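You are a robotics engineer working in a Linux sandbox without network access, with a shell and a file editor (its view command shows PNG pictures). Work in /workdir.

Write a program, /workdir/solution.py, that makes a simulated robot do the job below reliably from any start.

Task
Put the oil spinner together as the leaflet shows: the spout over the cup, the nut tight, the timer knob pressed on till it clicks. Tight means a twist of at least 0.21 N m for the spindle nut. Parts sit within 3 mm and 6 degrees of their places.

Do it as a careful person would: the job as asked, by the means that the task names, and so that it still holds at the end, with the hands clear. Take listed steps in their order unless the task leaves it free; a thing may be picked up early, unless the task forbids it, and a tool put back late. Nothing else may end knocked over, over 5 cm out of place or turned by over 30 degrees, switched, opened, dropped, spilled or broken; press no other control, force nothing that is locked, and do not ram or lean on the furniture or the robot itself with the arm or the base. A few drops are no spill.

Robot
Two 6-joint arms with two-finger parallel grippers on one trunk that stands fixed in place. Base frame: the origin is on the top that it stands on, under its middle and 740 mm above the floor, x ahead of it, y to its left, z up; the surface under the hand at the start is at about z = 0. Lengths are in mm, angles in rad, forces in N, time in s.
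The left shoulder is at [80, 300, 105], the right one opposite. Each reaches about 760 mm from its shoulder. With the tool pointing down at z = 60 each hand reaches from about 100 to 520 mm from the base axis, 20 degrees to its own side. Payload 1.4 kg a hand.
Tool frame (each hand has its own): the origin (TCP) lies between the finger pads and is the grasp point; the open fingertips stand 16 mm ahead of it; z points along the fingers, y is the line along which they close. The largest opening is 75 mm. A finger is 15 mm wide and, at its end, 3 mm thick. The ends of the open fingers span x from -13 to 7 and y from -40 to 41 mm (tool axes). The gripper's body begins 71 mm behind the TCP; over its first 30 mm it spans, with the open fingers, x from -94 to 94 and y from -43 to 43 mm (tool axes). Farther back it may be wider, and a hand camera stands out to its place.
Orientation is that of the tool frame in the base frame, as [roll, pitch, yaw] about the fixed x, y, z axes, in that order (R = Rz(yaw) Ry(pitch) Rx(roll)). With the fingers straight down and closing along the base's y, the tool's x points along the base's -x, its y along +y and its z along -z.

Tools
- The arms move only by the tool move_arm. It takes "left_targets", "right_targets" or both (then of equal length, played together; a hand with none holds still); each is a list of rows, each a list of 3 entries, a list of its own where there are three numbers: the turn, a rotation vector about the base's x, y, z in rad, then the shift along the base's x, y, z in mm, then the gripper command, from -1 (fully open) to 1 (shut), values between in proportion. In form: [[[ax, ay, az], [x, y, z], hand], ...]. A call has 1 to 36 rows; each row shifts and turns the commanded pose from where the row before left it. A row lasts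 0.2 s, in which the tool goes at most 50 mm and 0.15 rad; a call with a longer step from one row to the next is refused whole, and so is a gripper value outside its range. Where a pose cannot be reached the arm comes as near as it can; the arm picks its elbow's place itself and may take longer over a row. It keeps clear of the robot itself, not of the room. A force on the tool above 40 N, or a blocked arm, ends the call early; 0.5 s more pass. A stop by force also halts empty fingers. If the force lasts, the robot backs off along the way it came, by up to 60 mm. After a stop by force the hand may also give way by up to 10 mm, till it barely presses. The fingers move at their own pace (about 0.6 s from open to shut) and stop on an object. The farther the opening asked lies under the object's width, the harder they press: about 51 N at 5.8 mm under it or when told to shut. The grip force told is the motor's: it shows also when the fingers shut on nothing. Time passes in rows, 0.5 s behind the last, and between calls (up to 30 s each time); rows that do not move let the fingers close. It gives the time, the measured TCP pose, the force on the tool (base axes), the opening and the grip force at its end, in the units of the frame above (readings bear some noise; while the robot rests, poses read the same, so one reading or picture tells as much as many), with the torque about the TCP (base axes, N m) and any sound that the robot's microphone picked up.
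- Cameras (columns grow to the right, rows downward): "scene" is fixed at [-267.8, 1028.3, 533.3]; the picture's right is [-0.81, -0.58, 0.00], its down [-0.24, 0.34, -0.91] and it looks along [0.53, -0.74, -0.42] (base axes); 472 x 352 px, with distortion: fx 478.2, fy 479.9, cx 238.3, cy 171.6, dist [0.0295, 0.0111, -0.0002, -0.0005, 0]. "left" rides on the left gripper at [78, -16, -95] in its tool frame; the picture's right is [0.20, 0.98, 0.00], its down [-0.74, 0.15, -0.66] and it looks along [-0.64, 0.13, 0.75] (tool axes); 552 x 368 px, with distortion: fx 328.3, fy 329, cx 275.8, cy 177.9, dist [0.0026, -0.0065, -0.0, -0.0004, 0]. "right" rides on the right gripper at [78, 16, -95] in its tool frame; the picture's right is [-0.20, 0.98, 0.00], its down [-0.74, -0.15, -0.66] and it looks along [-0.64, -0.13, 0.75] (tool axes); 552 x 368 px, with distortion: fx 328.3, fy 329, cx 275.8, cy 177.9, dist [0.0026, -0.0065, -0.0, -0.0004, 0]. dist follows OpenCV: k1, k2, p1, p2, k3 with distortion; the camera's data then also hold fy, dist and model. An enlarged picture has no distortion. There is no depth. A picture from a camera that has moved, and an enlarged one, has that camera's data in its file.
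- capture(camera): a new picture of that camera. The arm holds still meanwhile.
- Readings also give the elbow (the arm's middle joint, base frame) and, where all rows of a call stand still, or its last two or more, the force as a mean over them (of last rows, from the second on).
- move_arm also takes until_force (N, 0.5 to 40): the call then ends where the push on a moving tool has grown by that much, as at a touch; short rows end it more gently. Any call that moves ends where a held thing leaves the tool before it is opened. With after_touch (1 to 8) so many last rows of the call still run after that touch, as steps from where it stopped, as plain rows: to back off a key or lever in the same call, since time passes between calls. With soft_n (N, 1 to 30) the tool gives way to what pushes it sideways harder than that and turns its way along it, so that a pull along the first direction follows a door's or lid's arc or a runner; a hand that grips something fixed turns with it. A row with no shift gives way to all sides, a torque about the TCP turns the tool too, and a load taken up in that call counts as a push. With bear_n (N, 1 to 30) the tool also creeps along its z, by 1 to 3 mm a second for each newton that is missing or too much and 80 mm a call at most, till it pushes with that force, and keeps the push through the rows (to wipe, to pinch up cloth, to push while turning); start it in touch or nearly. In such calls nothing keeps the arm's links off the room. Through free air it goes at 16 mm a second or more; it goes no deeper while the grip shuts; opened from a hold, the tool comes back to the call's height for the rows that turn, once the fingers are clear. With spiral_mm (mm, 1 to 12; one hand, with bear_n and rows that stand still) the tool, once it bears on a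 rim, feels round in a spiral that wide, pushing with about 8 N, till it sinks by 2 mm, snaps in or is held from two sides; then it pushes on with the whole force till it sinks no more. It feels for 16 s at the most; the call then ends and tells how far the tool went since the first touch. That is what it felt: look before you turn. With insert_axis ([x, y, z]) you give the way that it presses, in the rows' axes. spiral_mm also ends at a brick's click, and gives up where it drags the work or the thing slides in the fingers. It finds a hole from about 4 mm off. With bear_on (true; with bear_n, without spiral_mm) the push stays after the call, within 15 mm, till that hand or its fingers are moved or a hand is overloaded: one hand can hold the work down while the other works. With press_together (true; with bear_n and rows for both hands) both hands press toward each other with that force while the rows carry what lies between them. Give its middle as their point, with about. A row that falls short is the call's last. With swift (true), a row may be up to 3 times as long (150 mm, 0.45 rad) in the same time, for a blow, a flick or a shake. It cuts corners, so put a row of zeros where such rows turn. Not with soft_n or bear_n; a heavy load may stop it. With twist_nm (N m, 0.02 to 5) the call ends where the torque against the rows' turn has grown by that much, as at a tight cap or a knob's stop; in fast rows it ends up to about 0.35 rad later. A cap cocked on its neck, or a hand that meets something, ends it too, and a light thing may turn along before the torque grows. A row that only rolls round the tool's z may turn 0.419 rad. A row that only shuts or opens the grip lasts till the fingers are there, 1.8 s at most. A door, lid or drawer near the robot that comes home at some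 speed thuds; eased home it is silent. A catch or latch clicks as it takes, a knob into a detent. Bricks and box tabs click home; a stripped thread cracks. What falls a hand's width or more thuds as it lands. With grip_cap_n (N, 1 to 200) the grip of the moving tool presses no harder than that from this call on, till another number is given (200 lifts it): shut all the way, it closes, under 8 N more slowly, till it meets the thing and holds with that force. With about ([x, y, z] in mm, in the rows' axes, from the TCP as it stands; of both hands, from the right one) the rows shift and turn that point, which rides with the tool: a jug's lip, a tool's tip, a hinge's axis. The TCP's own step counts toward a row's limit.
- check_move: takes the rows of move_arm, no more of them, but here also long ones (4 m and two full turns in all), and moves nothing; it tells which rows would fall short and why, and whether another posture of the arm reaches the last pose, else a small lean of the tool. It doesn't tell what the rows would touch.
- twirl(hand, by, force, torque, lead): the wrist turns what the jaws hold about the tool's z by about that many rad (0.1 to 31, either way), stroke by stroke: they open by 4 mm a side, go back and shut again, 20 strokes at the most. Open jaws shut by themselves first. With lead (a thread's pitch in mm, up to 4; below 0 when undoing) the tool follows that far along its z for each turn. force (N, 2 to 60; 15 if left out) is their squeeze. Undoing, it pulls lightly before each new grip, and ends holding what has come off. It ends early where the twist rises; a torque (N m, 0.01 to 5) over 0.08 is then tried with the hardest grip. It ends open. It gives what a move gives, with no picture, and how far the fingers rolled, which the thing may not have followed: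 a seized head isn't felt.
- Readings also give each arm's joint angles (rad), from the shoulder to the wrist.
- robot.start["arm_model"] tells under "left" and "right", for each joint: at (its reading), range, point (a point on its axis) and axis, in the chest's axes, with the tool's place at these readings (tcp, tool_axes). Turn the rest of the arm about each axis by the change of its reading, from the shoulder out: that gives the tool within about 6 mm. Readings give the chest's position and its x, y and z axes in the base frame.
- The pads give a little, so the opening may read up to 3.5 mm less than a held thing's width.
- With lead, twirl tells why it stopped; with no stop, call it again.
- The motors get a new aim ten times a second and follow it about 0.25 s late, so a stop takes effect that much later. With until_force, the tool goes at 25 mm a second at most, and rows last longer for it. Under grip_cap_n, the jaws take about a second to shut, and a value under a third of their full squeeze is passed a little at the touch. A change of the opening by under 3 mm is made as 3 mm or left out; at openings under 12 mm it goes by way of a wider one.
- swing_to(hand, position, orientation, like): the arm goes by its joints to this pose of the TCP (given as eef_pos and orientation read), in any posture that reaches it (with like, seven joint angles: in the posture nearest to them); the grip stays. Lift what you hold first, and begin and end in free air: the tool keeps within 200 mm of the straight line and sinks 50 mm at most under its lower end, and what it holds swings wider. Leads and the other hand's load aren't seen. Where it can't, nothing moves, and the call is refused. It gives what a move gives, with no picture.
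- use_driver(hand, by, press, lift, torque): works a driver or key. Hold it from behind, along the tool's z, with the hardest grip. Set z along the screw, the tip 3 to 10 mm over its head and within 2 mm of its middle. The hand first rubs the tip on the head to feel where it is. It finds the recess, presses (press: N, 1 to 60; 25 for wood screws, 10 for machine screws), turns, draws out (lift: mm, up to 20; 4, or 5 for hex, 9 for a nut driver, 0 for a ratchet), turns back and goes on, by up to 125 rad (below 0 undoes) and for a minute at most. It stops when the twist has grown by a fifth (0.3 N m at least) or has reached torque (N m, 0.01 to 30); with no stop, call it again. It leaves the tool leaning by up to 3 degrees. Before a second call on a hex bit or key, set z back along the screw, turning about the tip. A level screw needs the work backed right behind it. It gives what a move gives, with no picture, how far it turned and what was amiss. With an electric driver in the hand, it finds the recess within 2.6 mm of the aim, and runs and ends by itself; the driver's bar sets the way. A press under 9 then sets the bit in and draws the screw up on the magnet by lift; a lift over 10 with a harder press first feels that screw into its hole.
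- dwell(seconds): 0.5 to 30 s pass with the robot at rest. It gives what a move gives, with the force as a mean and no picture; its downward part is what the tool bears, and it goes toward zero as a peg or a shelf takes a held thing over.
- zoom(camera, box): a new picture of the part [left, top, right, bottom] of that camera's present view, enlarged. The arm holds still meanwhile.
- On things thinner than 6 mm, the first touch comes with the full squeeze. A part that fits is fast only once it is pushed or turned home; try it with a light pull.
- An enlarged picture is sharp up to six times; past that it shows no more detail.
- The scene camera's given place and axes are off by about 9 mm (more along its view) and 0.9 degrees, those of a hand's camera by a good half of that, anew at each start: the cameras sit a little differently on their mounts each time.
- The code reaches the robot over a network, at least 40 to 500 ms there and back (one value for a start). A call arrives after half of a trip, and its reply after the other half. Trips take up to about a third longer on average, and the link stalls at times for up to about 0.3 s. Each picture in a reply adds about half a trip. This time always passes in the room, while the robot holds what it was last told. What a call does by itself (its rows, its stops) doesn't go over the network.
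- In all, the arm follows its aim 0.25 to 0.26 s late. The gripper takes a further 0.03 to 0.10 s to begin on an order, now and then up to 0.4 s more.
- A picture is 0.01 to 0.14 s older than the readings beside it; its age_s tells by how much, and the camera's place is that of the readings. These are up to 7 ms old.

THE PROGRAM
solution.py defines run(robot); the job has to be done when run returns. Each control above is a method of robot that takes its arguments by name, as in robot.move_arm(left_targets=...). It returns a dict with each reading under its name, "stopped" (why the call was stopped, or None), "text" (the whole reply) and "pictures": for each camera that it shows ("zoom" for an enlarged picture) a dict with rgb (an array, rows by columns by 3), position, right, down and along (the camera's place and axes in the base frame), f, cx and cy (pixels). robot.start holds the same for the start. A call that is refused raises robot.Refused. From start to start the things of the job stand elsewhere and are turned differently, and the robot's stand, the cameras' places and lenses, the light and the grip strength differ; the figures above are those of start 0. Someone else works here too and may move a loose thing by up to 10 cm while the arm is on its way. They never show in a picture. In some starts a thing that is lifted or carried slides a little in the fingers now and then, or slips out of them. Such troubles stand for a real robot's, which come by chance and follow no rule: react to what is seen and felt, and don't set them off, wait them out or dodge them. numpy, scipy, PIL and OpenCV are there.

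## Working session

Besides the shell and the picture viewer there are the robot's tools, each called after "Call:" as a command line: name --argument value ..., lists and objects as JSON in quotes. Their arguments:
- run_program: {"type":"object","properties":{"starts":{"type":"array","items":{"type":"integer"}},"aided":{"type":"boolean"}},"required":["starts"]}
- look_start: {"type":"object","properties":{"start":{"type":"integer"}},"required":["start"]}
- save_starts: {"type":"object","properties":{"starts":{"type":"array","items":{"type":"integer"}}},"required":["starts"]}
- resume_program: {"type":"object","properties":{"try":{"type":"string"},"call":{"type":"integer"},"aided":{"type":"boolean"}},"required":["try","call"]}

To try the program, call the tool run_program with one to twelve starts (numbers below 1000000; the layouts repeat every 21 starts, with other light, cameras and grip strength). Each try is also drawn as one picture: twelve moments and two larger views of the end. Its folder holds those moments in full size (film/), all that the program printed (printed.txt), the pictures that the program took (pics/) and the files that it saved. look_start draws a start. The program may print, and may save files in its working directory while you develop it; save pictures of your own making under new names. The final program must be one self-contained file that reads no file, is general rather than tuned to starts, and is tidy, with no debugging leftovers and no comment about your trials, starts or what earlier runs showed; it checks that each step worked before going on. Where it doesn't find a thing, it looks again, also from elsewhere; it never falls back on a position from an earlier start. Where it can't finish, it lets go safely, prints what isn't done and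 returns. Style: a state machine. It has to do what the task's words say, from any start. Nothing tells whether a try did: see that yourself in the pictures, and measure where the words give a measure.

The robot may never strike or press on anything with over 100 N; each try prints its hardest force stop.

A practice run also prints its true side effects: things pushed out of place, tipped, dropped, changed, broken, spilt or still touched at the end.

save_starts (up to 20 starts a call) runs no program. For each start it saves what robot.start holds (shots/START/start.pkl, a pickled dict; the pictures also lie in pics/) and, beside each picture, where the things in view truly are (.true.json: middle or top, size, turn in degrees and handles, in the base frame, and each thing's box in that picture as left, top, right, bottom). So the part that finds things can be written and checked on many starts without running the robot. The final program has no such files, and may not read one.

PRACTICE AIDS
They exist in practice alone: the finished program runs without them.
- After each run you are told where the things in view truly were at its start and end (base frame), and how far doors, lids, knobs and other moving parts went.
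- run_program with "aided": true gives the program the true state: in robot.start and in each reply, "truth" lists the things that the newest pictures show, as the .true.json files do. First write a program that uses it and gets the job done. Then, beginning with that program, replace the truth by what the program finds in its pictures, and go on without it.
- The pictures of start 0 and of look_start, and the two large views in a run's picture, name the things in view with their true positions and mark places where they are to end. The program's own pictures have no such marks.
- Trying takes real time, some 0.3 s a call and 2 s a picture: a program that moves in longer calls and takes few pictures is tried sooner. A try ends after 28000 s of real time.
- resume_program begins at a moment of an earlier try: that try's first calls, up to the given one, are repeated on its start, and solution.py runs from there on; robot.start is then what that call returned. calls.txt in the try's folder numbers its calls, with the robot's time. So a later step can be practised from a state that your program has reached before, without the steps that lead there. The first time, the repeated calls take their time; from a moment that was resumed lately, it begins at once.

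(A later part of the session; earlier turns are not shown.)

```bash
cd /workdir; cat dev/c_world.py dev/d_motion.py
```

```text
# ---------------------------------------------------------------- what is known of the world

ARM_DOUBT = np.concatenate([np.array([0.6, 0.8, 0.8, 3.0, 1.6, 2.4]) * DEG, np.array([0, 0.1, 0.15, 0.3, 0.4, 0.4]) * DEG,
                            np.array([0.12, 0.15, 0.15, 0.25, 0.25, 0.25]) * DEG, spread([3, 3, 6], 0.5),
                            spread(2.5, [0.4, 0.8, 0.1])])
OFFSETS, FLEX, WANDER, MOUNT, STAND = (slice(k, k + 6) for k in range(0, 30, 6))


class World:
    """A Kalman filter over both arms' errors and the poses of the parts.

    An arm's true joints are its readings plus fixed offsets, flex under gravity and a
    slowly wandering rest; the arm as a whole also stands a little off. A part's pose is
    kept relative to what carries it: the table (None), the spinner's base or a hand.
    """

    def __init__(self, mounts, joints):
        self.mounts, self.joints, self.first_joints = mounts, dict(joints), joints
        self.slots = {hand: slice(30 * i, 30 * i + 30) for i, hand in enumerate(HANDS)}
        self.slots.update({name: slice(60 + 6 * i, 66 + 6 * i) for i, name in enumerate(SHAPES)})
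        self.state = np.zeros(60 + 6 * len(SHAPES))
        self.covariance = np.diag(np.concatenate([ARM_DOUBT, ARM_DOUBT, np.zeros(6 * len(SHAPES))]) ** 2)
        self.poses, self.carrier = {}, {}
        self.gap = dict.fromkeys(HANDS, FULL_GAP)
        self.unexplored = SPINDLE_TOP + 15
        self.leaflet_x = 535.0

    def held(self, hand):
        return next((name for name in self.poses if self.carrier[name] == hand), None)

    def load(self, hand):
        name = self.held(hand)
        if name is None:
            return 0.0, np.zeros(3)
        return SHAPES[name].mass, apply(self.poses[name], [UP * SHAPES[name].height / 3])[0]

    def joint_errors(self, hand, q, state=None):
        arm = (self.state if state is None else state)[..., self.slots[hand]]
        return arm[..., OFFSETS] + arm[..., FLEX] * gravity_torques(hand, q, self.load(hand)) + arm[..., WANDER]

    def stand(self, hand, state=None):
        """How the whole arm is displaced. In its first posture the TCP is about where it reads."""
        arm, first = (self.state if state is None else state)[..., self.slots[hand]], self.first_joints[hand]
        offset = forward(hand, first + arm[..., OFFSETS])[..., :3, 3]
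        return frame(forward(hand, first)[:3, 3]) @ from_twist(arm[..., STAND]) @ frame(-offset)

    def forward(self, hand, q, state=None):
        """The tool's true pose at some joint readings."""
        return self.stand(hand, state) @ forward(hand, q + self.joint_errors(hand, q, state))

    def solve(self, hand, pose):
        """The joint readings at which the tool truly has some pose(s)."""
        q = solve(hand, inverse(self.stand(hand)) @ pose)
        return q - self.joint_errors(hand, q - self.state[self.slots[hand]][OFFSETS])

    def tool(self, hand, state=None):
        return self.forward(hand, self.joints[hand], state)

    def links(self, hand):
        centres, radii = link_spheres(hand, self.joints[hand] + self.joint_errors(hand, self.joints[hand]))
        return apply(self.stand(hand), centres), radii

    def mount(self, hand, state=None):
        return self.mounts[hand] @ from_twist((self.state if state is None else state)[..., self.slots[hand]][..., MOUNT])

    def camera(self, hand, state=None):
        return self.tool(hand, state) @ self.mount(hand, state)

    def pose(self, name, state=None):
        if name in HANDS:
            return self.tool(name, state)
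        pose = self.poses[name] if state is None else self.poses[name] @ from_twist(state[..., self.slots[name]])
        return pose if self.carrier[name] is None else self.pose(self.carrier[name], state) @ pose

    def position(self, name):
        return self.pose(name)[:3, 3]

    def read(self, hand, joints, gap):
        """Takes new readings; the farther the arm went, the less its wandering error stays the same."""
        travel = np.linalg.norm(joints - self.joints[hand])
        kept = np.exp(-travel / 1.0 - (0.01 if travel > 0.004 else 0))
        index = np.arange(len(self.state))[self.slots[hand]][WANDER]
        self.state[index] *= kept
        self.covariance[index] *= kept
        self.covariance[:, index] *= kept
        self.covariance[index, index] += (1 - kept ** 2) * ARM_DOUBT[WANDER] ** 2
        self.joints[hand], self.gap[hand] = joints, gap

    def put(self, name, pose, doubt, carrier=None):
        """Starts a part's estimate afresh from a pose in the base frame."""
        slot = self.slots[name]
        self.poses[name] = pose if carrier is None else inverse(self.pose(carrier)) @ pose
        self.carrier[name] = carrier
        self.covariance[slot], self.covariance[:, slot] = 0, 0
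        self.covariance[slot, slot] = np.diag(doubt ** 2)

    def hand_over(self, name, carrier):
        """Gives a part another carrier, keeping what is known of its pose."""
        states = self.state + 1e-5 * np.vstack([np.zeros(len(self.state)), np.eye(len(self.state))])
        poses = self.pose(name, states)
        if carrier:
            poses = inverse(self.pose(carrier, states)) @ poses
        change = np.eye(len(self.state))
        change[self.slots[name]] = to_twist(inverse(poses[0]) @ poses[1:]).T / 1e-5
        self.covariance = change @ self.covariance @ change.T
        self.poses[name], self.carrier[name] = poses[0], carrier

    def loosen(self, name, doubt):
        self.covariance[self.slots[name], self.slots[name]] += np.diag(doubt ** 2)

    def forget(self, name):
        self.poses.pop(name, None)
        self.carrier.pop(name, None)

    def snapshot(self):
        return self.state.copy(), self.covariance.copy(), dict(self.poses), dict(self.carrier)

    def restore(self, snapshot):
        self.state, self.covariance, self.poses, self.carrier = (item.copy() for item in snapshot)

    def linearise(self, viewer, name, state):
        """A thing's pose in a hand's camera or in a part's frame, and how its twist changes with the state."""
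        step = 1e-5
        states = state + step * np.vstack([np.zeros(len(state)), np.eye(len(state))])
        poses = inverse((self.camera if viewer in HANDS else self.pose)(viewer, states)) @ self.pose(name, states)
        return poses[0], to_twist(inverse(poses[0]) @ poses[1:]).T / step

    def expect(self, viewer, name):
        pose, jacobian = self.linearise(viewer, name, self.state)
        return pose, jacobian @ self.covariance @ jacobian.T + np.diag(spread(0.1, 0.03) ** 2)

    def update(self, hand, name, fit):
        change = np.zeros(len(self.state))
        for _ in range(3):
            pose, jacobian = self.linearise(hand, name, self.state + change)
            twist = to_twist(inverse(fit.pose) @ pose) - jacobian @ change
            cross = self.covariance @ jacobian.T
            gain = cross @ np.linalg.inv(np.eye(6) + fit.information @ jacobian @ cross)
            change = gain @ (fit.vector - fit.information @ twist)
        self.state += change
        self.covariance -= gain @ fit.information @ cross.T
        self.covariance = (self.covariance + self.covariance.T) / 2
        for part in self.poses:
            self.poses[part] = self.poses[part] @ from_twist(self.state[self.slots[part]])
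        self.state[60:] = 0

    def hidden(self, eye, points, ignore=(), hands=HANDS):
        """Which points (base frame) the parts and the arms hide from an eye."""
        result = np.zeros(np.broadcast_shapes(eye.shape, points.shape)[:-1], bool)
        for name in self.poses:
            if name not in ignore:
                back = inverse(self.pose(name))
                result |= behind_solids(apply(back, eye), apply(back, points), SHAPES[name].opaque)
        for hand in hands:
            back = inverse(self.tool(hand))
            result |= behind_gripper(apply(back, eye), apply(back, points), self.gap[hand], 1.5)
            centres, radii = self.links(hand)
            result |= behind_spheres(eye, points, centres[4:], 0.7 * radii[4:])
        return result

    def clearance(self, hand, q, gap=None, held=None, ignore=(), floor=BOARD, finger_floor=None):
        """The least distance from the arm, at each row of joint angles, to anything around it.

        held is a (name, pose in the tool) pair. floor is the height below which things may lie.
        """
        q = q + self.joint_errors(hand, q)
        points, radii, tool_count = arm_spheres(hand, q, self.gap[hand] if gap is None else gap, self.mounts[hand])
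        if held:
            skin = apply(forward(hand, q) @ held[1], SHAPES[held[0]].skin).astype(np.float32)
            points = np.concatenate([skin, points], 1)
            radii = np.concatenate([np.zeros(skin.shape[1], np.float32), radii])
            tool_count += skin.shape[1]
        shoulder, elbow = chain(hand, q)[1][:2]
        own = np.stack([shoulder - [20, 0, 70]] + [shoulder + share * (elbow - shoulder) for share in (0, 0.25, 0.5)], 1)
        own = np.linalg.norm(points[:, :tool_count:2, None] - own[:, None], axis=-1).min(-1)
        points = apply(self.stand(hand), points)
        x, y, z = np.moveaxis(points, -1, 0)
        floor = np.where(radii > 0, floor, floor if finger_floor is None else finger_floor)
        spinner_y = self.position("base")[1] if "base" in self.poses else 0.0
        leaflet = np.maximum(np.maximum((self.leaflet_x + 0.58 * z - x) * 0.86, abs(y - spinner_y) - 250), z - 270)
        pole = np.hypot(x + np.maximum(z - 60, 0) * 0.15, y) - 55
        least = (np.minimum(np.minimum(z - floor, 730 - x), np.minimum(leaflet, pole)) - radii).min(1)
        for name in self.poses:
            if name not in ignore and self.carrier[name] != hand:
                local = apply(inverse(self.pose(name)).astype(np.float32), points)
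                least = np.minimum(least, solid_distance(local, radii, SHAPES[name].solids))
        if OTHER[hand] not in ignore:
            least = np.minimum(least, sphere_distance(points[:, ::2], radii[::2], *self.links(OTHER[hand])))
        return np.minimum(least, (own - radii[:tool_count:2]).min(1) - 52)


def solid_distance(points, radii, solids):
    least = np.full(len(points), 1e3)
    reach = max(np.hypot(x, y) + radius for x, y, radius, *_ in solids)
    near = (np.hypot(points[..., 0], points[..., 1]) < reach + radii + 40) & (points[..., 2] < SPINDLE_TOP + radii + 40)
    if near.any():
        rows, columns = np.nonzero(near)
        px, py, pz = points[near].T
        distance = np.full(len(rows), 1e3)
        for x, y, radius, low, high, wall in solids:
            out = np.hypot(px - x, py - y) - radius
            out = np.maximum(out, -out - wall) if wall else out
            over = np.maximum(low - pz, pz - high)
            gap = np.hypot(np.maximum(out, 0), np.maximum(over, 0)) + np.minimum(np.maximum(out, over), 0)
            distance = np.minimum(distance, gap)
        np.minimum.at(least, rows, distance - radii[columns])
    return least


def sphere_distance(points, radii, centres, sizes):
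    squares = (points ** 2).sum(-1)[..., None] - 2 * points @ centres.T + (centres ** 2).sum(-1)
    return ((np.sqrt(np.maximum(squares, 0)) - sizes).min(-1) - radii).min(-1)


def link_spheres(hand, q):
    """A few large spheres that cover a whole arm."""
    tool, (shoulder, elbow, wrist, middle) = chain(hand, q)
    gripper = apply(tool, [[0, -30, -8], [0, 30, -8], [-45, -25, -62], [-45, 25, -62], [-44, 0, -125],
                           [80, 0, -100], [30, 0, -110]])
    links = [shoulder - 70 * UP, middle] + [a + share * (b - a) for a, b in ((shoulder, elbow), (elbow, wrist))
                                            for share in (0.1, 0.4, 0.7, 1.0)]
    return np.vstack([gripper, links]), np.array([30, 30, 62, 62, 50, 34, 25, 60, 70] + [55] * 8)


def gripper_spheres(gap, mount):
    """Points with radii on the gripper and its camera, in the tool's frame."""
    camera = mount[:3, 3] - 6 * mount[:3, 2]
    stalk = [camera + share * (np.array([-18, 0, -118]) - camera) for share in np.linspace(0.15, 0.9, 7)]
    fingers = [(FINGER + [0, gap / 2, 0]) * [1, side, 1] for side in (1, -1)]
    motors = [[-44, 0, -108], [-44, 0, -135], [-44, 0, -166], [-85, 0, -103]]
    points = np.vstack([camera, stalk, motors, *fingers, HOUSING])
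    radii = np.zeros(len(points))
    radii[:12] = [14] + [7] * 7 + [32, 32, 36, 20]
    return points, radii


def arm_spheres(hand, q, gap, mount):
    """Points with radii on the gripper and the outer links, for rows of joint angles."""
    tool, (_, elbow, wrist, middle) = chain(hand, q)
    local, radii = gripper_spheres(gap, mount)
    outward = (turn(2, q[:, 0]) @ turn(1, q[:, 1:4].sum(-1) - PI))[..., 0]
    links = [middle + 55 * outward, middle + 80 * outward, (wrist + middle) / 2]
    links += [wrist + share * (elbow - wrist) for share in (0, 0.2, 0.4, 0.6, 0.8)]
    points = np.concatenate([apply(tool, local), np.stack(links, 1)], 1)
    return points.astype(np.float32), np.concatenate([radii, [38, 38, 40] + [48] * 5]).astype(np.float32), len(local)


# ---------------------------------------------------------------- moving

class Trouble(Exception):
    """A step did not go as planned."""


def joint_reading(hand, reply):
    raw, side = reply[hand + "_joint angles"], SIDE[hand]
    return np.array([-side * raw[0], raw[1], raw[3], raw[4], side * (raw[5] - PI / 2), side * raw[6]])


def tool_reading(hand, reply):
    return frame(reply[hand + "_eef_pos"], Rotation.from_euler("xyz", reply[hand + "_orientation"]).as_matrix())


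def between(start, end, count):
    """Poses on the straight way from one pose to another."""
    shares = np.linspace(0, 1, count)[:, None]
    spin = Rotation.from_matrix(end[:3, :3] @ start[:3, :3].T).as_rotvec()
    return frame(start[:3, 3] + shares * (end[:3, 3] - start[:3, 3]),
                 Rotation.from_rotvec(shares * spin).as_matrix() @ start[:3, :3])


def steps_of(poses):
    return (Rotation.from_matrix(poses[1:, :3, :3] @ np.swapaxes(poses[:-1, :3, :3], 1, 2)).as_rotvec(),
            np.diff(poses[:, :3, 3], axis=0))


class Arm:
    """One arm. Its joints are soft and sticky, so each command leads the wanted angle by the friction."""

    def __init__(self, hand, robot, world, rng):
        self.hand, self.robot, self.world, self.rng = hand, robot, world, rng
        self.command = world.joints[hand].copy()
        self.bias, self.friction = np.zeros(6), np.zeros(6)
        self.grip = -1.0
        self.reply = robot.start
        self.home = solve(hand, frame([230, 370 * SIDE[hand], 420], attitude(0.4 * SIDE[hand], 72 * DEG)))

    @property
    def joints(self):
        return self.world.joints[self.hand]

    @property
    def tool(self):
        return self.world.tool(self.hand)

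    @property
    def gap(self):
        return self.world.gap[self.hand]

    def solve(self, pose):
        return self.world.solve(self.hand, pose)

    def send(self, commands, **options):
        """Plays joint commands; tells why the robot stopped early, if it did."""
        poses = forward(self.hand, np.vstack([self.command, commands]))
        rows = []
        for spin, shift in zip(*steps_of(poses)):
            parts = int(max(np.linalg.norm(spin) / 0.148, np.linalg.norm(shift) / 49)) + 1
            rows += [[(spin / parts).tolist(), (shift / parts).tolist(), self.grip]] * parts
        before, stopped = self.joints, None
        for first in range(0, len(rows), 36):
            self.reply = self.robot.move_arm(**{self.hand + "_targets": rows[first:first + 36]}, **options)
            for hand in HANDS:
                self.world.read(hand, joint_reading(hand, self.reply), self.reply[hand + "_finger_gap"])
            stopped = self.reply["stopped"] or ("out of reach" if "out of reach" in self.reply["text"] else None)
            if stopped:
                break
        now = self.joints
        if stopped:
            self.command = now + self.bias
            return stopped
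        last_way = self.last_way(np.vstack([self.command, commands]))
        self.command = np.array(commands[-1])
        lag = self.command - now
        self.bias = np.clip(self.bias, lag - self.friction, lag + self.friction)
        slid = (abs(now - before) > 0.004) & (last_way * (lag - self.bias) > 0)
        self.bias = np.where(slid, (self.bias + lag - self.friction * last_way) / 2, self.bias)
        return None

    @staticmethod
    def last_way(commands):
        way = np.zeros(6)
        for step in np.diff(commands, axis=0):
            way = np.where(abs(step) > 0.001, np.sign(step), way)
        return way

    def measure_friction(self):
        """Rocks all joints to and fro: the lag behind the command changes by twice the friction."""
        middle, lags = self.command.copy(), []
        for way in (1, -1):
            end = middle + way * np.array([0.04, 0.04, -0.04, 0.06, 0.06, 0.06])
            self.send(np.vstack([np.linspace(self.command, end, 6)[1:], end]))
            lags.append(self.command - self.joints)
        self.friction = np.clip(abs(lags[0] - lags[1]) / 2 * 0.9, 0.001, 0.04)
        self.bias = (lags[0] + lags[1]) / 2

    def commands_for(self, path, pace):
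        """Commands that take the joints along a path at up to pace mm a row, eased at both ends."""
        spins, shifts = steps_of(forward(self.hand, path))
        cost = np.max([np.linalg.norm(spins, axis=1) * 310, np.linalg.norm(shifts, axis=1),
                       abs(np.diff(path, axis=0)).max(1) * 250], axis=0) / pace + 1e-6
        marks = np.concatenate([[0], np.cumsum(cost)])
        count = int(np.ceil(marks[-1])) + 2
        index = np.arange(count)
        speed = np.minimum(np.minimum(index + 1, count - index), 3.0)
        times = np.concatenate([[0], np.cumsum(speed)]) / speed.sum() * marks[-1]
        wanted = np.column_stack([np.interp(times, marks, path[:, k]) for k in range(6)])
        lead = np.clip(self.command - wanted[0] - self.bias, -self.friction, self.friction)
        commands = []
        for step, joints in zip(np.diff(wanted, axis=0), wanted[1:]):
            lead = np.clip(lead + step * self.friction / 0.001, -self.friction, self.friction)
            commands.append(joints + self.bias + lead)
        return np.clip(commands + commands[-1:], JOINT_LOW + 0.003, JOINT_HIGH - 0.003)

    def follow(self, path, pace=40.0, **options):
        stopped = self.send(self.commands_for(np.vstack([self.joints, path]), pace), **options)
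        if stopped:
            raise Trouble(f"the {self.hand} arm stopped: {stopped}")

    def line(self, pose, pace=15.0, **options):
        path = self.solve(between(self.tool, pose, 12))[1:]
        if joint_room(path[2:]).min() < 0:
            raise Trouble(f"the {self.hand} arm cannot reach there")
        self.follow(path, pace, **options)

    def settle(self, pose, tolerance=0.8, pace=15.0):
        """Goes straight to a pose and corrects until the readings agree with it."""
        for _ in range(4):
            miss = to_twist(inverse(pose) @ self.tool)
            if np.linalg.norm(miss[:3]) < tolerance and np.linalg.norm(miss[3:]) < tolerance * 0.8 * DEG:
                return
            self.line(pose, pace)

    def open(self, gap=FULL_GAP):
        grip = float(np.clip(1 - 2 * gap / FULL_GAP, -1, 1))
        if grip != self.grip:
            self.grip = grip
            self.send([self.command])

    def close(self, force):
        self.grip = 1.0
        for _ in range(3):
            gap = self.gap
            self.send([self.command] * 2, grip_cap_n=float(force))
            if self.reply[self.hand + "_gripper_force"] > 0.6 * min(force, 40) or abs(self.gap - gap) < 0.3:
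                return

    def held(self):
        name = self.world.held(self.hand)
        return name and (name, self.world.poses[name])

    def clear_path(self, start, end, margin, floor):
        """Whether the straight way between two joint poses keeps the margin; its ends may be tighter."""
        path = np.linspace(start, end, int(abs(end - start).max() / 0.045) + 3)
        held = self.held()
        if held and (self.world.forward(self.hand, path) @ held[1])[:, 2, 2].min() < np.cos((14 if held[0] == "drum" else 35) * DEG):
            return False
        if self.world.clearance(self.hand, path[len(path) // 4::max(len(path) // 4, 1)], held=held, floor=-50).min() < 0:
            return False
        clearance = self.world.clearance(self.hand, path, held=held, floor=floor)
        gone = abs(path - start).max(1), abs(path - end).max(1)
        wanted = np.minimum(margin, np.minimum(clearance[0] - 2.5 + 40 * gone[0], clearance[-1] - 2.5 + 40 * gone[1]))
        return bool((clearance >= wanted).all())

    def route(self, goal, floor, margin=18.0):
        """Joint poses that lead to a goal round the obstacles, or None."""
        start, held = self.joints, self.held()
        if self.clear_path(start, goal, margin, floor):
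            return [start, goal]
        count = 1500
        swing = self.rng.uniform(min(start[0], goal[0]) - 0.4, max(start[0], goal[0]) + 0.4, count)
        reach, heading = self.rng.uniform(150, 540, count), swing + self.rng.normal(0, 0.6, count)
        places = root(self.hand) + np.column_stack([reach * np.cos(swing), reach * np.sin(swing),
                                                    self.rng.uniform(20, 340, count)])
        if held:
            rot = inverse(held[1])[:3, :3]
            rot = turn(2, heading - np.arctan2(-rot[0, 1], rot[1, 1])) @ turn(1, -self.rng.normal(0, 0.1, count)) @ rot
        else:
            rot = attitude(heading, self.rng.uniform(0, 1.3, count))
        vias = self.solve(frame(places, rot))
        mixes = start + self.rng.random((count, 1)) * (goal - start) + self.rng.normal(0, 0.3, (count, 6))
        vias = np.vstack([vias, mixes])
        vias = vias[joint_room(vias) > 0.08]
        vias = vias[np.argsort(np.linalg.norm(vias - start, axis=1) + np.linalg.norm(vias - goal, axis=1))[:700]]
        vias = vias[self.world.clearance(self.hand, vias, held=held, floor=floor) > margin + 4]
        vias = np.vstack([vias[:25], vias[25::max(len(vias) // 50, 1)]])
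        from_start, to_goal = [], []
        for via in vias:
            first, second = self.clear_path(start, via, margin, floor), self.clear_path(via, goal, margin, floor)
            if first and second:
                return [start, via, goal]
            from_start += [via] * first
            to_goal += [via] * second
        pairs = sorted(((a, b) for a in from_start for b in to_goal), key=lambda pair: np.linalg.norm(pair[0] - pair[1]))
        return next(([start, a, b, goal] for a, b in pairs[:60] if self.clear_path(a, b, margin, floor)), None)

    def travel(self, goal, floor=None):
        """Goes to joint angles through free air; tells whether it found a way."""
        floor = max(self.world.unexplored, 30.0) if floor is None else floor
        route = self.route(goal, floor) or self.route(goal, floor, 8.0)
        if route:
            path = np.vstack([np.linspace(a, b, 12)[1:] for a, b in zip(route, route[1:])])
            self.follow(path, 28.0 if self.world.held(self.hand) else 42.0)
        return bool(route)

    def withdraw(self):
        """Backs away from what is near, by the freest of a few short ways."""
        for _ in range(4):
            start, tool = self.joints, self.tool
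            if self.world.clearance(self.hand, start[None], held=self.held())[0] > 18:
                return
            shifts = [30 * (up * UP - back * tool[:3, 2]) for up, back in ((1, 0), (0.6, 0.6), (0, 1), (-0.3, 1.2))]
            paths = [self.solve(between(tool, shifted(tool, shift), 7)) for shift in shifts]
            paths += [np.linspace(start, start + step, 7) for step in ([0, -0.09, 0, 0, 0, 0], [0, 0, -0.1, 0, 0, 0])]
            paths = [path for path in paths if joint_room(path[3:]).min() > 0.005]
            if not paths:
                return
            free = [self.world.clearance(self.hand, path[1:], held=self.held()) for path in paths]
            self.follow(paths[int(np.argmax([row.min() + 0.2 * min(row[-1], 20) for row in free]))][1:], 12)

    def go(self, pose):
        goal = self.solve(pose)
        if joint_room(goal) < 0.01 or not self.travel(goal):
            raise Trouble(f"the {self.hand} arm finds no free way")

    @property
    def parked(self):
        return abs(self.home - self.joints).max() < 0.1

    def park(self):
        if not self.parked and not self.travel(self.home):
            self.withdraw()
            if not self.travel(self.home):
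                raise Trouble(f"the {self.hand} arm finds no way back")
```

```bash
cd /workdir; cat dev/e_eyes.py
```

```text
# ---------------------------------------------------------------- looking

LYING_TILT = {"base": 0.15, "cup": 2, "drum": 0.7, "seal": 8, "hub": 9, "basket": 3.5, "nut": 3, "lid": 3, "knob": 9}
GOOD_FIT = 0.42
# For a part to count as found: its least candidate score, its least number of edge points, and the least share of
# them that must show on each of its first pieces. Parts that others could be mistaken for come first.
PROOF = {"base": (0.15, 70, (0.4, 0.35)), "drum": (0.3, 80, (0.6, 0.6)), "basket": (0.3, 80, (0.62, 0.62)),
         "lid": (0.35, 60, (0.6, 0, 0.45)), "hub": (0.4, 26, (0.5, 0.3)), "cup": (0.5, 50, (0.5, 0.55)),
         "seal": (0.7, 24, (0.65,)), "nut": (0.35, 22, (0.35, 0, 0.25)), "knob": (0.6, 28, (0.4, 0.45))}


def lying_doubt(name, shift):
    return spread([shift, shift, 0.2 if name == "base" else 4.5], [LYING_TILT[name]] * 2 + [15])


def ring_kernel(inner, outer):
    y, x = np.mgrid[-int(outer) - 1:int(outer) + 2, -int(outer) - 1:int(outer) + 2]
    radius = np.hypot(x, y)
    ring = ramp(radius, inner - 1, inner) * ramp(radius, outer + 1, outer)
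    return (ring / ring.sum()).astype(np.float32), np.arctan2(y, x)


def smear(image, kernel):
    return cv2.filter2D(image.astype(np.float32), -1, kernel.astype(np.float32), borderType=cv2.BORDER_CONSTANT)


class Eyes:
    """Takes pictures with the hand cameras, finds parts in them and updates the world."""

    def __init__(self, robot, world, arms, rng):
        self.robot, self.world, self.arms, self.rng = robot, world, arms, rng
        self.spout_found = False
        self.evidence = dict.fromkeys(SHAPES, 0.0)
        self.blank = {hand: Picture(hand, robot.start["pictures"][hand]) for hand in HANDS}

    def capture(self, hand):
        return Picture(hand, self.robot.capture(camera=hand)["pictures"][hand])

    def zoom(self, hand, points, border=12.0):
        """A picture enlarged round some points of the base frame."""
        whole = self.blank[hand]
        seen = apply(inverse(self.world.camera(hand)), points)
        pixels = np.clip(whole.project(seen), 0, whole.size)
        low, high = pixels.min(0), pixels.max(0)
        scale = whole.focal[0] / max(seen[:, 2].mean(), 60)
        share = np.clip(((high - low + 2 * border * scale) / whole.size).max(), max(0.18, scale / 3.5), 1)
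        if share > 0.9:
            return self.capture(hand)
        corner = np.clip((low + high - share * whole.size) / 2, 0, (1 - share) * whole.size)
        box = [int(value) for value in (*corner, *(corner + share * whole.size))]
        return Picture(hand, self.robot.zoom(camera=hand, box=box)["pictures"]["zoom"])

    def visibility(self, hand, name, solids=None):
        """A test of which points of a part, at some pose in the camera, can be seen."""
        camera = self.world.camera(hand)

        def visible(points, pose):
            own = behind_solids(inverse(pose)[:3, 3], points, solids or SHAPES[name].opaque)
            return ~own & ~self.world.hidden(camera[None, :3, 3], apply(camera @ pose, points), [name])
        return visible

    def open_image(self, picture, pixels):
        """Which pixels the camera's own gripper leaves free."""
        mount = self.world.mount(picture.hand)
        rays = np.concatenate([(pixels - picture.centre) / picture.focal, np.ones(pixels.shape[:-1] + (1,))], -1)
        return picture.contains(pixels) & ~behind_gripper(mount[:3, 3], apply(mount, 500 * rays.reshape(-1, 3)),
                                                          self.world.gap[picture.hand], 1.5).reshape(pixels.shape[:-1])

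    def calibrate_mount(self, picture):
        """Finds the camera's place on the gripper from the open fingertips."""
        guess, covariance = self.world.expect(picture.hand, picture.hand)
        fit = fit_model(picture, guess, covariance, FINGERTIPS, lambda points, _: np.ones(len(points), bool), self.rng)
        if fit and min(fit.share(0), fit.share(1)) > 0.5:
            self.world.update(picture.hand, picture.hand, fit)

    def pieces(self, name):
        return [piece for piece in SHAPES[name].pieces if self.spout_found or piece.points is not SPOUT]

    def track(self, picture, name):
        """Fits a part near where it is believed to be; the fit if it is a good one, else None."""
        guess, covariance = self.world.expect(picture.hand, name)
        fit = fit_model(picture, guess, covariance * 1.5, self.pieces(name), self.visibility(picture.hand, name), self.rng)
        if not fit or fit.lines.count < 16:
            return None
        if fit.quality < GOOD_FIT or fit.surprise > 24:
            if self.world.carrier[name] is None and fit.lines.count >= 1.3 * PROOF[name][1]:
                self.evidence[name] *= 0.3 if self.evidence[name] < 1 or fit.quality < 0.22 else 0.7
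            return None
        self.world.update(picture.hand, name, fit)
        self.evidence[name] = min(self.evidence[name] + fit.quality * min(fit.lines.count / PROOF[name][1], 1), 2.5)
        return fit

    def sure(self, name):
        return self.evidence[name] >= 1

    def track_all(self, picture, skip=()):
        """Tracks the known parts, the spinner and what is on it first; gives the fits of those that were seen."""
        names = sorted(set(self.world.poses) - set(skip), key=lambda name: (
            name != "base", self.world.carrier[name] != "base", -SHAPES[name].radius))
        fits = {name: self.track(picture, name) for name in names}
        return {name: fit for name, fit in fits.items() if fit}

    def look(self, hand, points=None, border=12.0):
        """Takes a picture, enlarged round the points if they are given, and tracks the parts in it."""
        return self.track_all(self.capture(hand) if points is None else self.zoom(hand, points, border))

    def skin(self, name):
        return apply(self.world.pose(name), SHAPES[name].skin)

    def candidates(self, picture, name, count=3):
        """Places, with scores, where the picture laid onto the plane of a part's top shows its circle and colour."""
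        shape, back = SHAPES[name], inverse(self.world.camera(picture.hand))
        cell = 2.5 if shape.radius > 50 else 1.5
        xs, ys = np.arange(-60, 700, cell), np.arange(-560, 560, cell) + inverse(back)[1, 3]
        grid = np.stack([*np.meshgrid(xs, ys), np.full((len(ys), len(xs)), shape.height + 5.0)], -1)
        seen = apply(back, grid.reshape(-1, 3)).reshape(grid.shape)
        pixels = picture.project(seen)
        coarse = np.stack(np.meshgrid(np.arange(0, picture.size[0], 4), np.arange(0, picture.size[1], 4)), -1)
        free = cv2.erode(self.open_image(picture, coarse.astype(float)).astype(np.float32), np.ones((3, 3)))
        valid = (picture.sample(pixels / 4, free) > 0.5) & (seen[..., 2] > 40) & (np.linalg.norm(seen, axis=-1) < 640)
        flat = picture.sample(pixels)
        root_image = cv2.GaussianBlur(np.sqrt(flat + 0.01), (0, 0), 0.7)
        dx, dy = cv2.Sobel(root_image, -1, 1, 0) / 8, cv2.Sobel(root_image, -1, 0, 1) / 8
        weight = valid / ((dx * dx + dy * dy).sum(-1) + 0.012 ** 2)
        radius = shape.radius / cell
        ring, angle = ring_kernel(radius * 0.97 - 0.3, radius * 1.03 + 0.3)
        cover = smear(valid, ring)
        roundness = (smear(weight * (dx * dx - dy * dy).sum(-1), ring * np.cos(2 * angle))
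                     + smear(weight * 2 * (dx * dy).sum(-1), ring * np.sin(2 * angle))) / np.maximum(cover, 0.7)
        match = colour_match(flat, shape.colour) * valid
        if name in ("base", "cup"):
            foot = picture.project(seen - 0.8 * shape.height * back[:3, 2])
            match *= np.maximum(colour_match(picture.sample(foot), shape.colour), picture.sample(foot / 4, free) < 0.5)
        disc = ring_kernel(radius * 0.35, radius * 0.8)[0]
        inside = smear(match, disc) / np.maximum(smear(valid, disc), 0.5)
        score = np.maximum(roundness, 0) * inside
        if shape.colour != "steel":
            around = ring_kernel(radius * 1.2, radius * 1.7)[0]
            score += 0.4 * inside * np.maximum(inside - smear(match, around) / np.maximum(smear(valid, around), 0.1), 0)
        score *= (cover > 0.4) & (grid[..., 0] > 10) & (grid[..., 0] < 650) & (abs(grid[..., 1]) < 760)
        for other in self.world.poses:
            if name not in (other, "base") and self.world.carrier[other] is None and self.evidence[other] > 0.4:
                for x, y, taken, *_ in SHAPES[other].solids:
                    middle = apply(self.world.pose(other), [[x, y, 0]])[0]
                    score *= np.linalg.norm(grid[..., :2] - middle[:2], axis=-1) > 0.8 * (taken + shape.radius) - 10
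        rows, columns = np.nonzero((score == maximum_filter(score, int(1.5 * radius) | 1)) & (score > 0.06))
        order = np.argsort(-score[rows, columns])[:count]
        return [(score[rows[k], columns[k]], grid[rows[k], columns[k]] - shape.height * UP) for k in order]

    def timer_yaw(self, picture, place):
        """The side of the spinner's base on which its blue timer box stands."""
        yaws = np.arange(0, 2 * PI, 5 * DEG)
        box = block(np.linspace(105, 140, 4), np.linspace(-24, 24, 5), (20, 53))
        points = apply(inverse(self.world.camera(picture.hand)) @ frame(place, turn(2, yaws)), box)
        pixels = picture.project(points)
        body = picture.project(apply(inverse(self.world.camera(picture.hand)) @ frame(place), lathe((98, 0), (98, 90))))
        mask = np.ones(picture.rgb.shape[:2], np.float32)
        cv2.fillConvexPoly(mask, cv2.convexHull(body.astype(np.int32)), 0)
        usable = picture.sample(pixels, mask) * self.open_image(picture, pixels)
        blue = (usable * (colour_match(picture.sample(pixels), "blue") - 0.35)).mean(1)
        return yaws[blue.argmax()], blue.max()

    def fit_new(self, picture, name, pose):
        camera = self.world.camera(picture.hand)
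        guess = inverse(camera) @ shifted(pose, -5 * UP * (name == "base"))
        ray = -inverse(guess)[:3, 3]
        doubt = lying_doubt(name, 2.5 + SHAPES[name].radius / 25)
        covariance = np.diag(np.hypot(doubt, spread(0, 2.5 if name == "base" else 0.7)) ** 2)
        covariance[:3, :3] += np.outer(ray, ray) * (0.05 if name == "base" else 0.015) ** 2
        pieces = [piece for piece in SHAPES[name].pieces if piece.points is not SPOUT]
        return fit_model(picture, guess, covariance, pieces, self.visibility(picture.hand, name), self.rng)

    def adopt(self, picture, name, fit):
        pose = self.world.camera(picture.hand) @ fit.pose
        upright = frame([*pose[:2, 3], 0 if name == "base" else 4], turn(2, yaw_of(pose)))
        self.world.put(name, upright, lying_doubt(name, 40))
        self.spout_found &= name != "drum"
        self.world.update(picture.hand, name, fit)

    def spot(self, picture, names):
        """Looks for parts anywhere in a picture; gives (name, score, place) for what deserves another look."""
        hints = []
        for name in (name for name in PROOF if name in names):
            least, count, shares = PROOF[name]
            for score, place in self.candidates(picture, name):
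                yaw, blue = self.timer_yaw(picture, place) if name == "base" else (0, 1)
                fit = self.fit_new(picture, name, frame(place, turn(2, yaw))) if score > least and blue > 0.1 else None
                evidence = min(fit.quality * np.sqrt(score), 0.8) if fit else 0
                if (evidence > self.evidence[name] and fit.surprise < 17 and fit.lines.count >= count
                        and all(fit.share(index) >= share for index, share in enumerate(shares))):
                    self.adopt(picture, name, fit)
                    self.evidence[name] = evidence
                    hints.append((name, 2.0, self.world.position(name)))
                    break
                if score > 0.6 * least and (name == "base" or fit and fit.quality > 0.45):
                    hints.append((name, score, place))
        return hints

    def spot_spout(self, picture, pose):
        """Looks for the spout all round a drum at a pose in the camera; tells whether it was found."""
        yaws = np.arange(0, 360, 0.75) * DEG
        spins = frame(rot=turn(2, yaws))
        along = apply(spins, block(np.linspace(99, 124, 8), [0], [16.8]))
        axis = apply(pose, along)
        across = np.cross(axis[:, -1:] - axis[:, :1], axis)
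        across /= np.linalg.norm(across, axis=-1, keepdims=True)
        colours = [np.sqrt(picture.sample(picture.project(axis + offset * across)) + 0.01) for offset in (-8, -4, 4, 8)]
        sides = [np.linalg.norm(np.median(colours[a] - colours[b], axis=1), axis=-1) for a, b in ((0, 1), (3, 2))]
        visible = self.visibility(picture.hand, "drum", SHAPES["drum"].solids[:1])
        free = visible(along.reshape(-1, 3), pose).reshape(-1, 8) & picture.contains(picture.project(axis), 10)
        score = np.sqrt(sides[0] * sides[1]) * (free.mean(1) > 0.7)
        peaks = np.nonzero((score == maximum_filter1d(score, 15, mode="wrap")) & (score > 0.04))[0]
        fits = [fit_model(picture, pose @ spins[k], np.diag(spread(0.3, [0.1, 0.1, 1]) ** 2), SHAPES["drum"].pieces[3:4],
                          self.visibility(picture.hand, "drum"), self.rng) for k in peaks[np.argsort(-score[peaks])[:4]]]
        fit = max((fit for fit in fits if fit and fit.lines.count >= 14), key=lambda fit: fit.quality, default=None)
        if not fit or fit.quality < 0.55:
            return False
        self.world.poses["drum"] = self.world.poses["drum"] @ frame(rot=turn(2, yaw_of(inverse(pose) @ fit.pose)))
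        self.world.put("drum", self.world.pose("drum"), spread([6, 6, 3], [0.7, 0.7, 3]))
        self.spout_found = True
        self.spout_found = bool(self.track(picture, "drum"))
        return self.spout_found

    def view(self, hand, targets, distances, slopes, worth=None, spotlight=False, apart=None, margin=22.0):
        """Moves a camera to where it sees most of some points; gives which it sees, or None.

        slopes is the range of the view's angle below the level. With spotlight each try aims at
        one of the points, not at their middle. apart is a direction that the view should not share.
        """
        world, arm, rng, count = self.world, self.arms[hand], self.rng, 30000
        worth = np.ones(len(targets)) if worth is None else worth
        aims = targets[rng.choice(len(targets), count, p=worth / worth.sum())] if spotlight else targets.mean(0)
        slope, distance = rng.uniform(*slopes, count) * DEG, rng.uniform(*distances, count)
        sight = turn(2, rng.uniform(-PI, PI, count)) @ turn(1, PI / 2 + slope)
        rot = sight @ turn(2, rng.uniform(-PI, PI, count)) @ turn(0, -rng.uniform(0, 0.3, count))
        cameras = frame(aims - distance[:, None] * sight[..., 2], rot)
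        tools = cameras @ inverse(world.mount(hand))
        joints = arm.solve(tools)
        floor = max(world.unexplored, 40.0)
        keep = np.nonzero((joint_room(joints) > 0.1) & (np.minimum(tools, cameras)[:, 2, 3] > floor + margin + 12))[0][:900]
        if not len(keep):
            return None
        cameras, joints = cameras[keep], joints[keep]
        points = apply(inverse(cameras), targets)
        sees = self.open_image(self.blank[hand], self.blank[hand].project(points) * 1.06 - 0.06 * self.blank[hand].centre)
        sees &= (points[..., 2] > 60) & (np.linalg.norm(points, axis=-1) < 1.35 * distances[1])
        sees &= ~world.hidden(cameras[:, None, :3, 3], targets[None], hands=[OTHER[hand]])
        score = (sees * worth).sum(1) / worth.sum()
        score = score / max(score.max(), 1e-6) - 0.04 * np.linalg.norm(joints - arm.joints, axis=1)
        if apart is not None:
            score -= 0.6 * (sight[keep, :, 2] @ apart) ** 2
        order = [k for k in np.argsort(-score) if sees[k].any()][:300]
        attempts = 0
        for first in range(0, len(order), 50):
            batch = np.array(order[first:first + 50])
            for k in batch[world.clearance(hand, joints[batch], held=arm.held(), floor=floor) > margin]:
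                attempts += 1
                if arm.travel(joints[k]):
                    return sees[k]
                if attempts > 3:
                    return None
        return None

    def search(self, names, cells, worth, pictures):
        """Looks over the table, the likelier cells first, until each of some parts has been seen twice."""
        world, hand, hinted = self.world, None, []
        for _ in range(pictures):
            missing = [name for name in names if not self.sure(name)]
            if not missing:
                break
            split = world.position("base")[1] / 2 if "base" in world.poses else 0.0
            weights = worth @ [name in missing for name in SHAPES]
            shares = {side: weights * (0.02 + ramp(SIDE[side] * (cells[:, 1] - split), -90, 60)) + 1e-9 for side in HANDS}
            free = [side for side in HANDS if not world.held(side)]
            last, hand = hand, max(free, key=lambda side: shares[side].sum() * (2.2 if side == hand else 1))
            if hand != last and len(free) == 2:
                self.arms[OTHER[hand]].park()
            few = np.argsort(-shares[hand])[:160]
            far = (350, 500) if "base" in missing else (250, 400)
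            sees = self.view(hand, cells[few], far, (45, 90), shares[hand][few], spotlight=True)
            if sees is None:
                worth[few[:40]] *= 0.5
                continue
            worth[few[sees]] *= 0.12
            picture = self.capture(hand)
            self.calibrate_mount(picture)
            self.track_all(picture)
            for name, score, place in self.spot(picture, [name for name in missing if not self.sure(name)]):
                if score >= 2 or not any(other == name and np.linalg.norm(place - seen) < 45 for other, seen in hinted):
                    hinted.append((name, place))
                    shape = SHAPES[name]
                    ring = place + lathe((shape.footprint + 22, shape.height + 5), (shape.footprint + 22, 10), steps=6)
                    cells = np.vstack([cells, ring])
                    worth = np.vstack([worth, np.outer(np.full(len(ring), score), [other == name for other in SHAPES])])
        return all(self.sure(name) for name in names)

    def find(self, names, pictures):
        """Searches the whole table; round the spinner and near a part's last known place first."""
        world = self.world
        cells = block(np.arange(50, 580, 35), np.arange(-700, 701, 35), [45 if "base" in names else 15])
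        worth = np.zeros((len(cells), len(SHAPES)))
        for index, name in enumerate(SHAPES):
            if name == "base":
                worth[:, index] = np.exp(-0.5 * ((cells[:, :2] - [320, 0]) ** 2 / np.array([110, 190]) ** 2).sum(1))
            elif "base" in world.poses:
                away = np.linalg.norm((cells - world.position("base"))[:, :2] * [0.6, 1], axis=1)
                worth[:, index] = np.exp(-0.5 * ((away - 320) / 150) ** 2) * (away > 100) * 0.25
            if name in world.poses:
                near = np.linalg.norm((cells - world.position(name))[:, :2], axis=1)
                worth[:, index] = 0.1 * worth[:, index] + np.exp(-0.5 * (near / 70) ** 2)
        return self.search(names, cells, worth * [name in names for name in SHAPES], pictures)

    def find_spout(self):
        """Looks round the drum's foot until its spout has been seen."""
        world, worth = self.world, np.ones(36)
        for _ in range(7):
            if self.spout_found:
                break
            middle = world.position("drum")
            points = middle + lathe((108, 17), steps=36)
            hand = HANDS[int(worth @ points[:, 1] / worth.sum() + self.rng.normal(0, 60) < 110)]
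            self.arms[OTHER[hand]].park()
            sees = self.view(hand, points, (230, 380), (22, 70), worth, spotlight=True)
            if sees is not None:
                worth[sees] *= 0.1
                picture = self.zoom(hand, np.vstack([self.skin("drum"), points[sees]]), 20)
                fit = self.track_all(picture).get("drum")
                if fit:
                    self.spot_spout(picture, fit.pose)
        return self.spout_found
```

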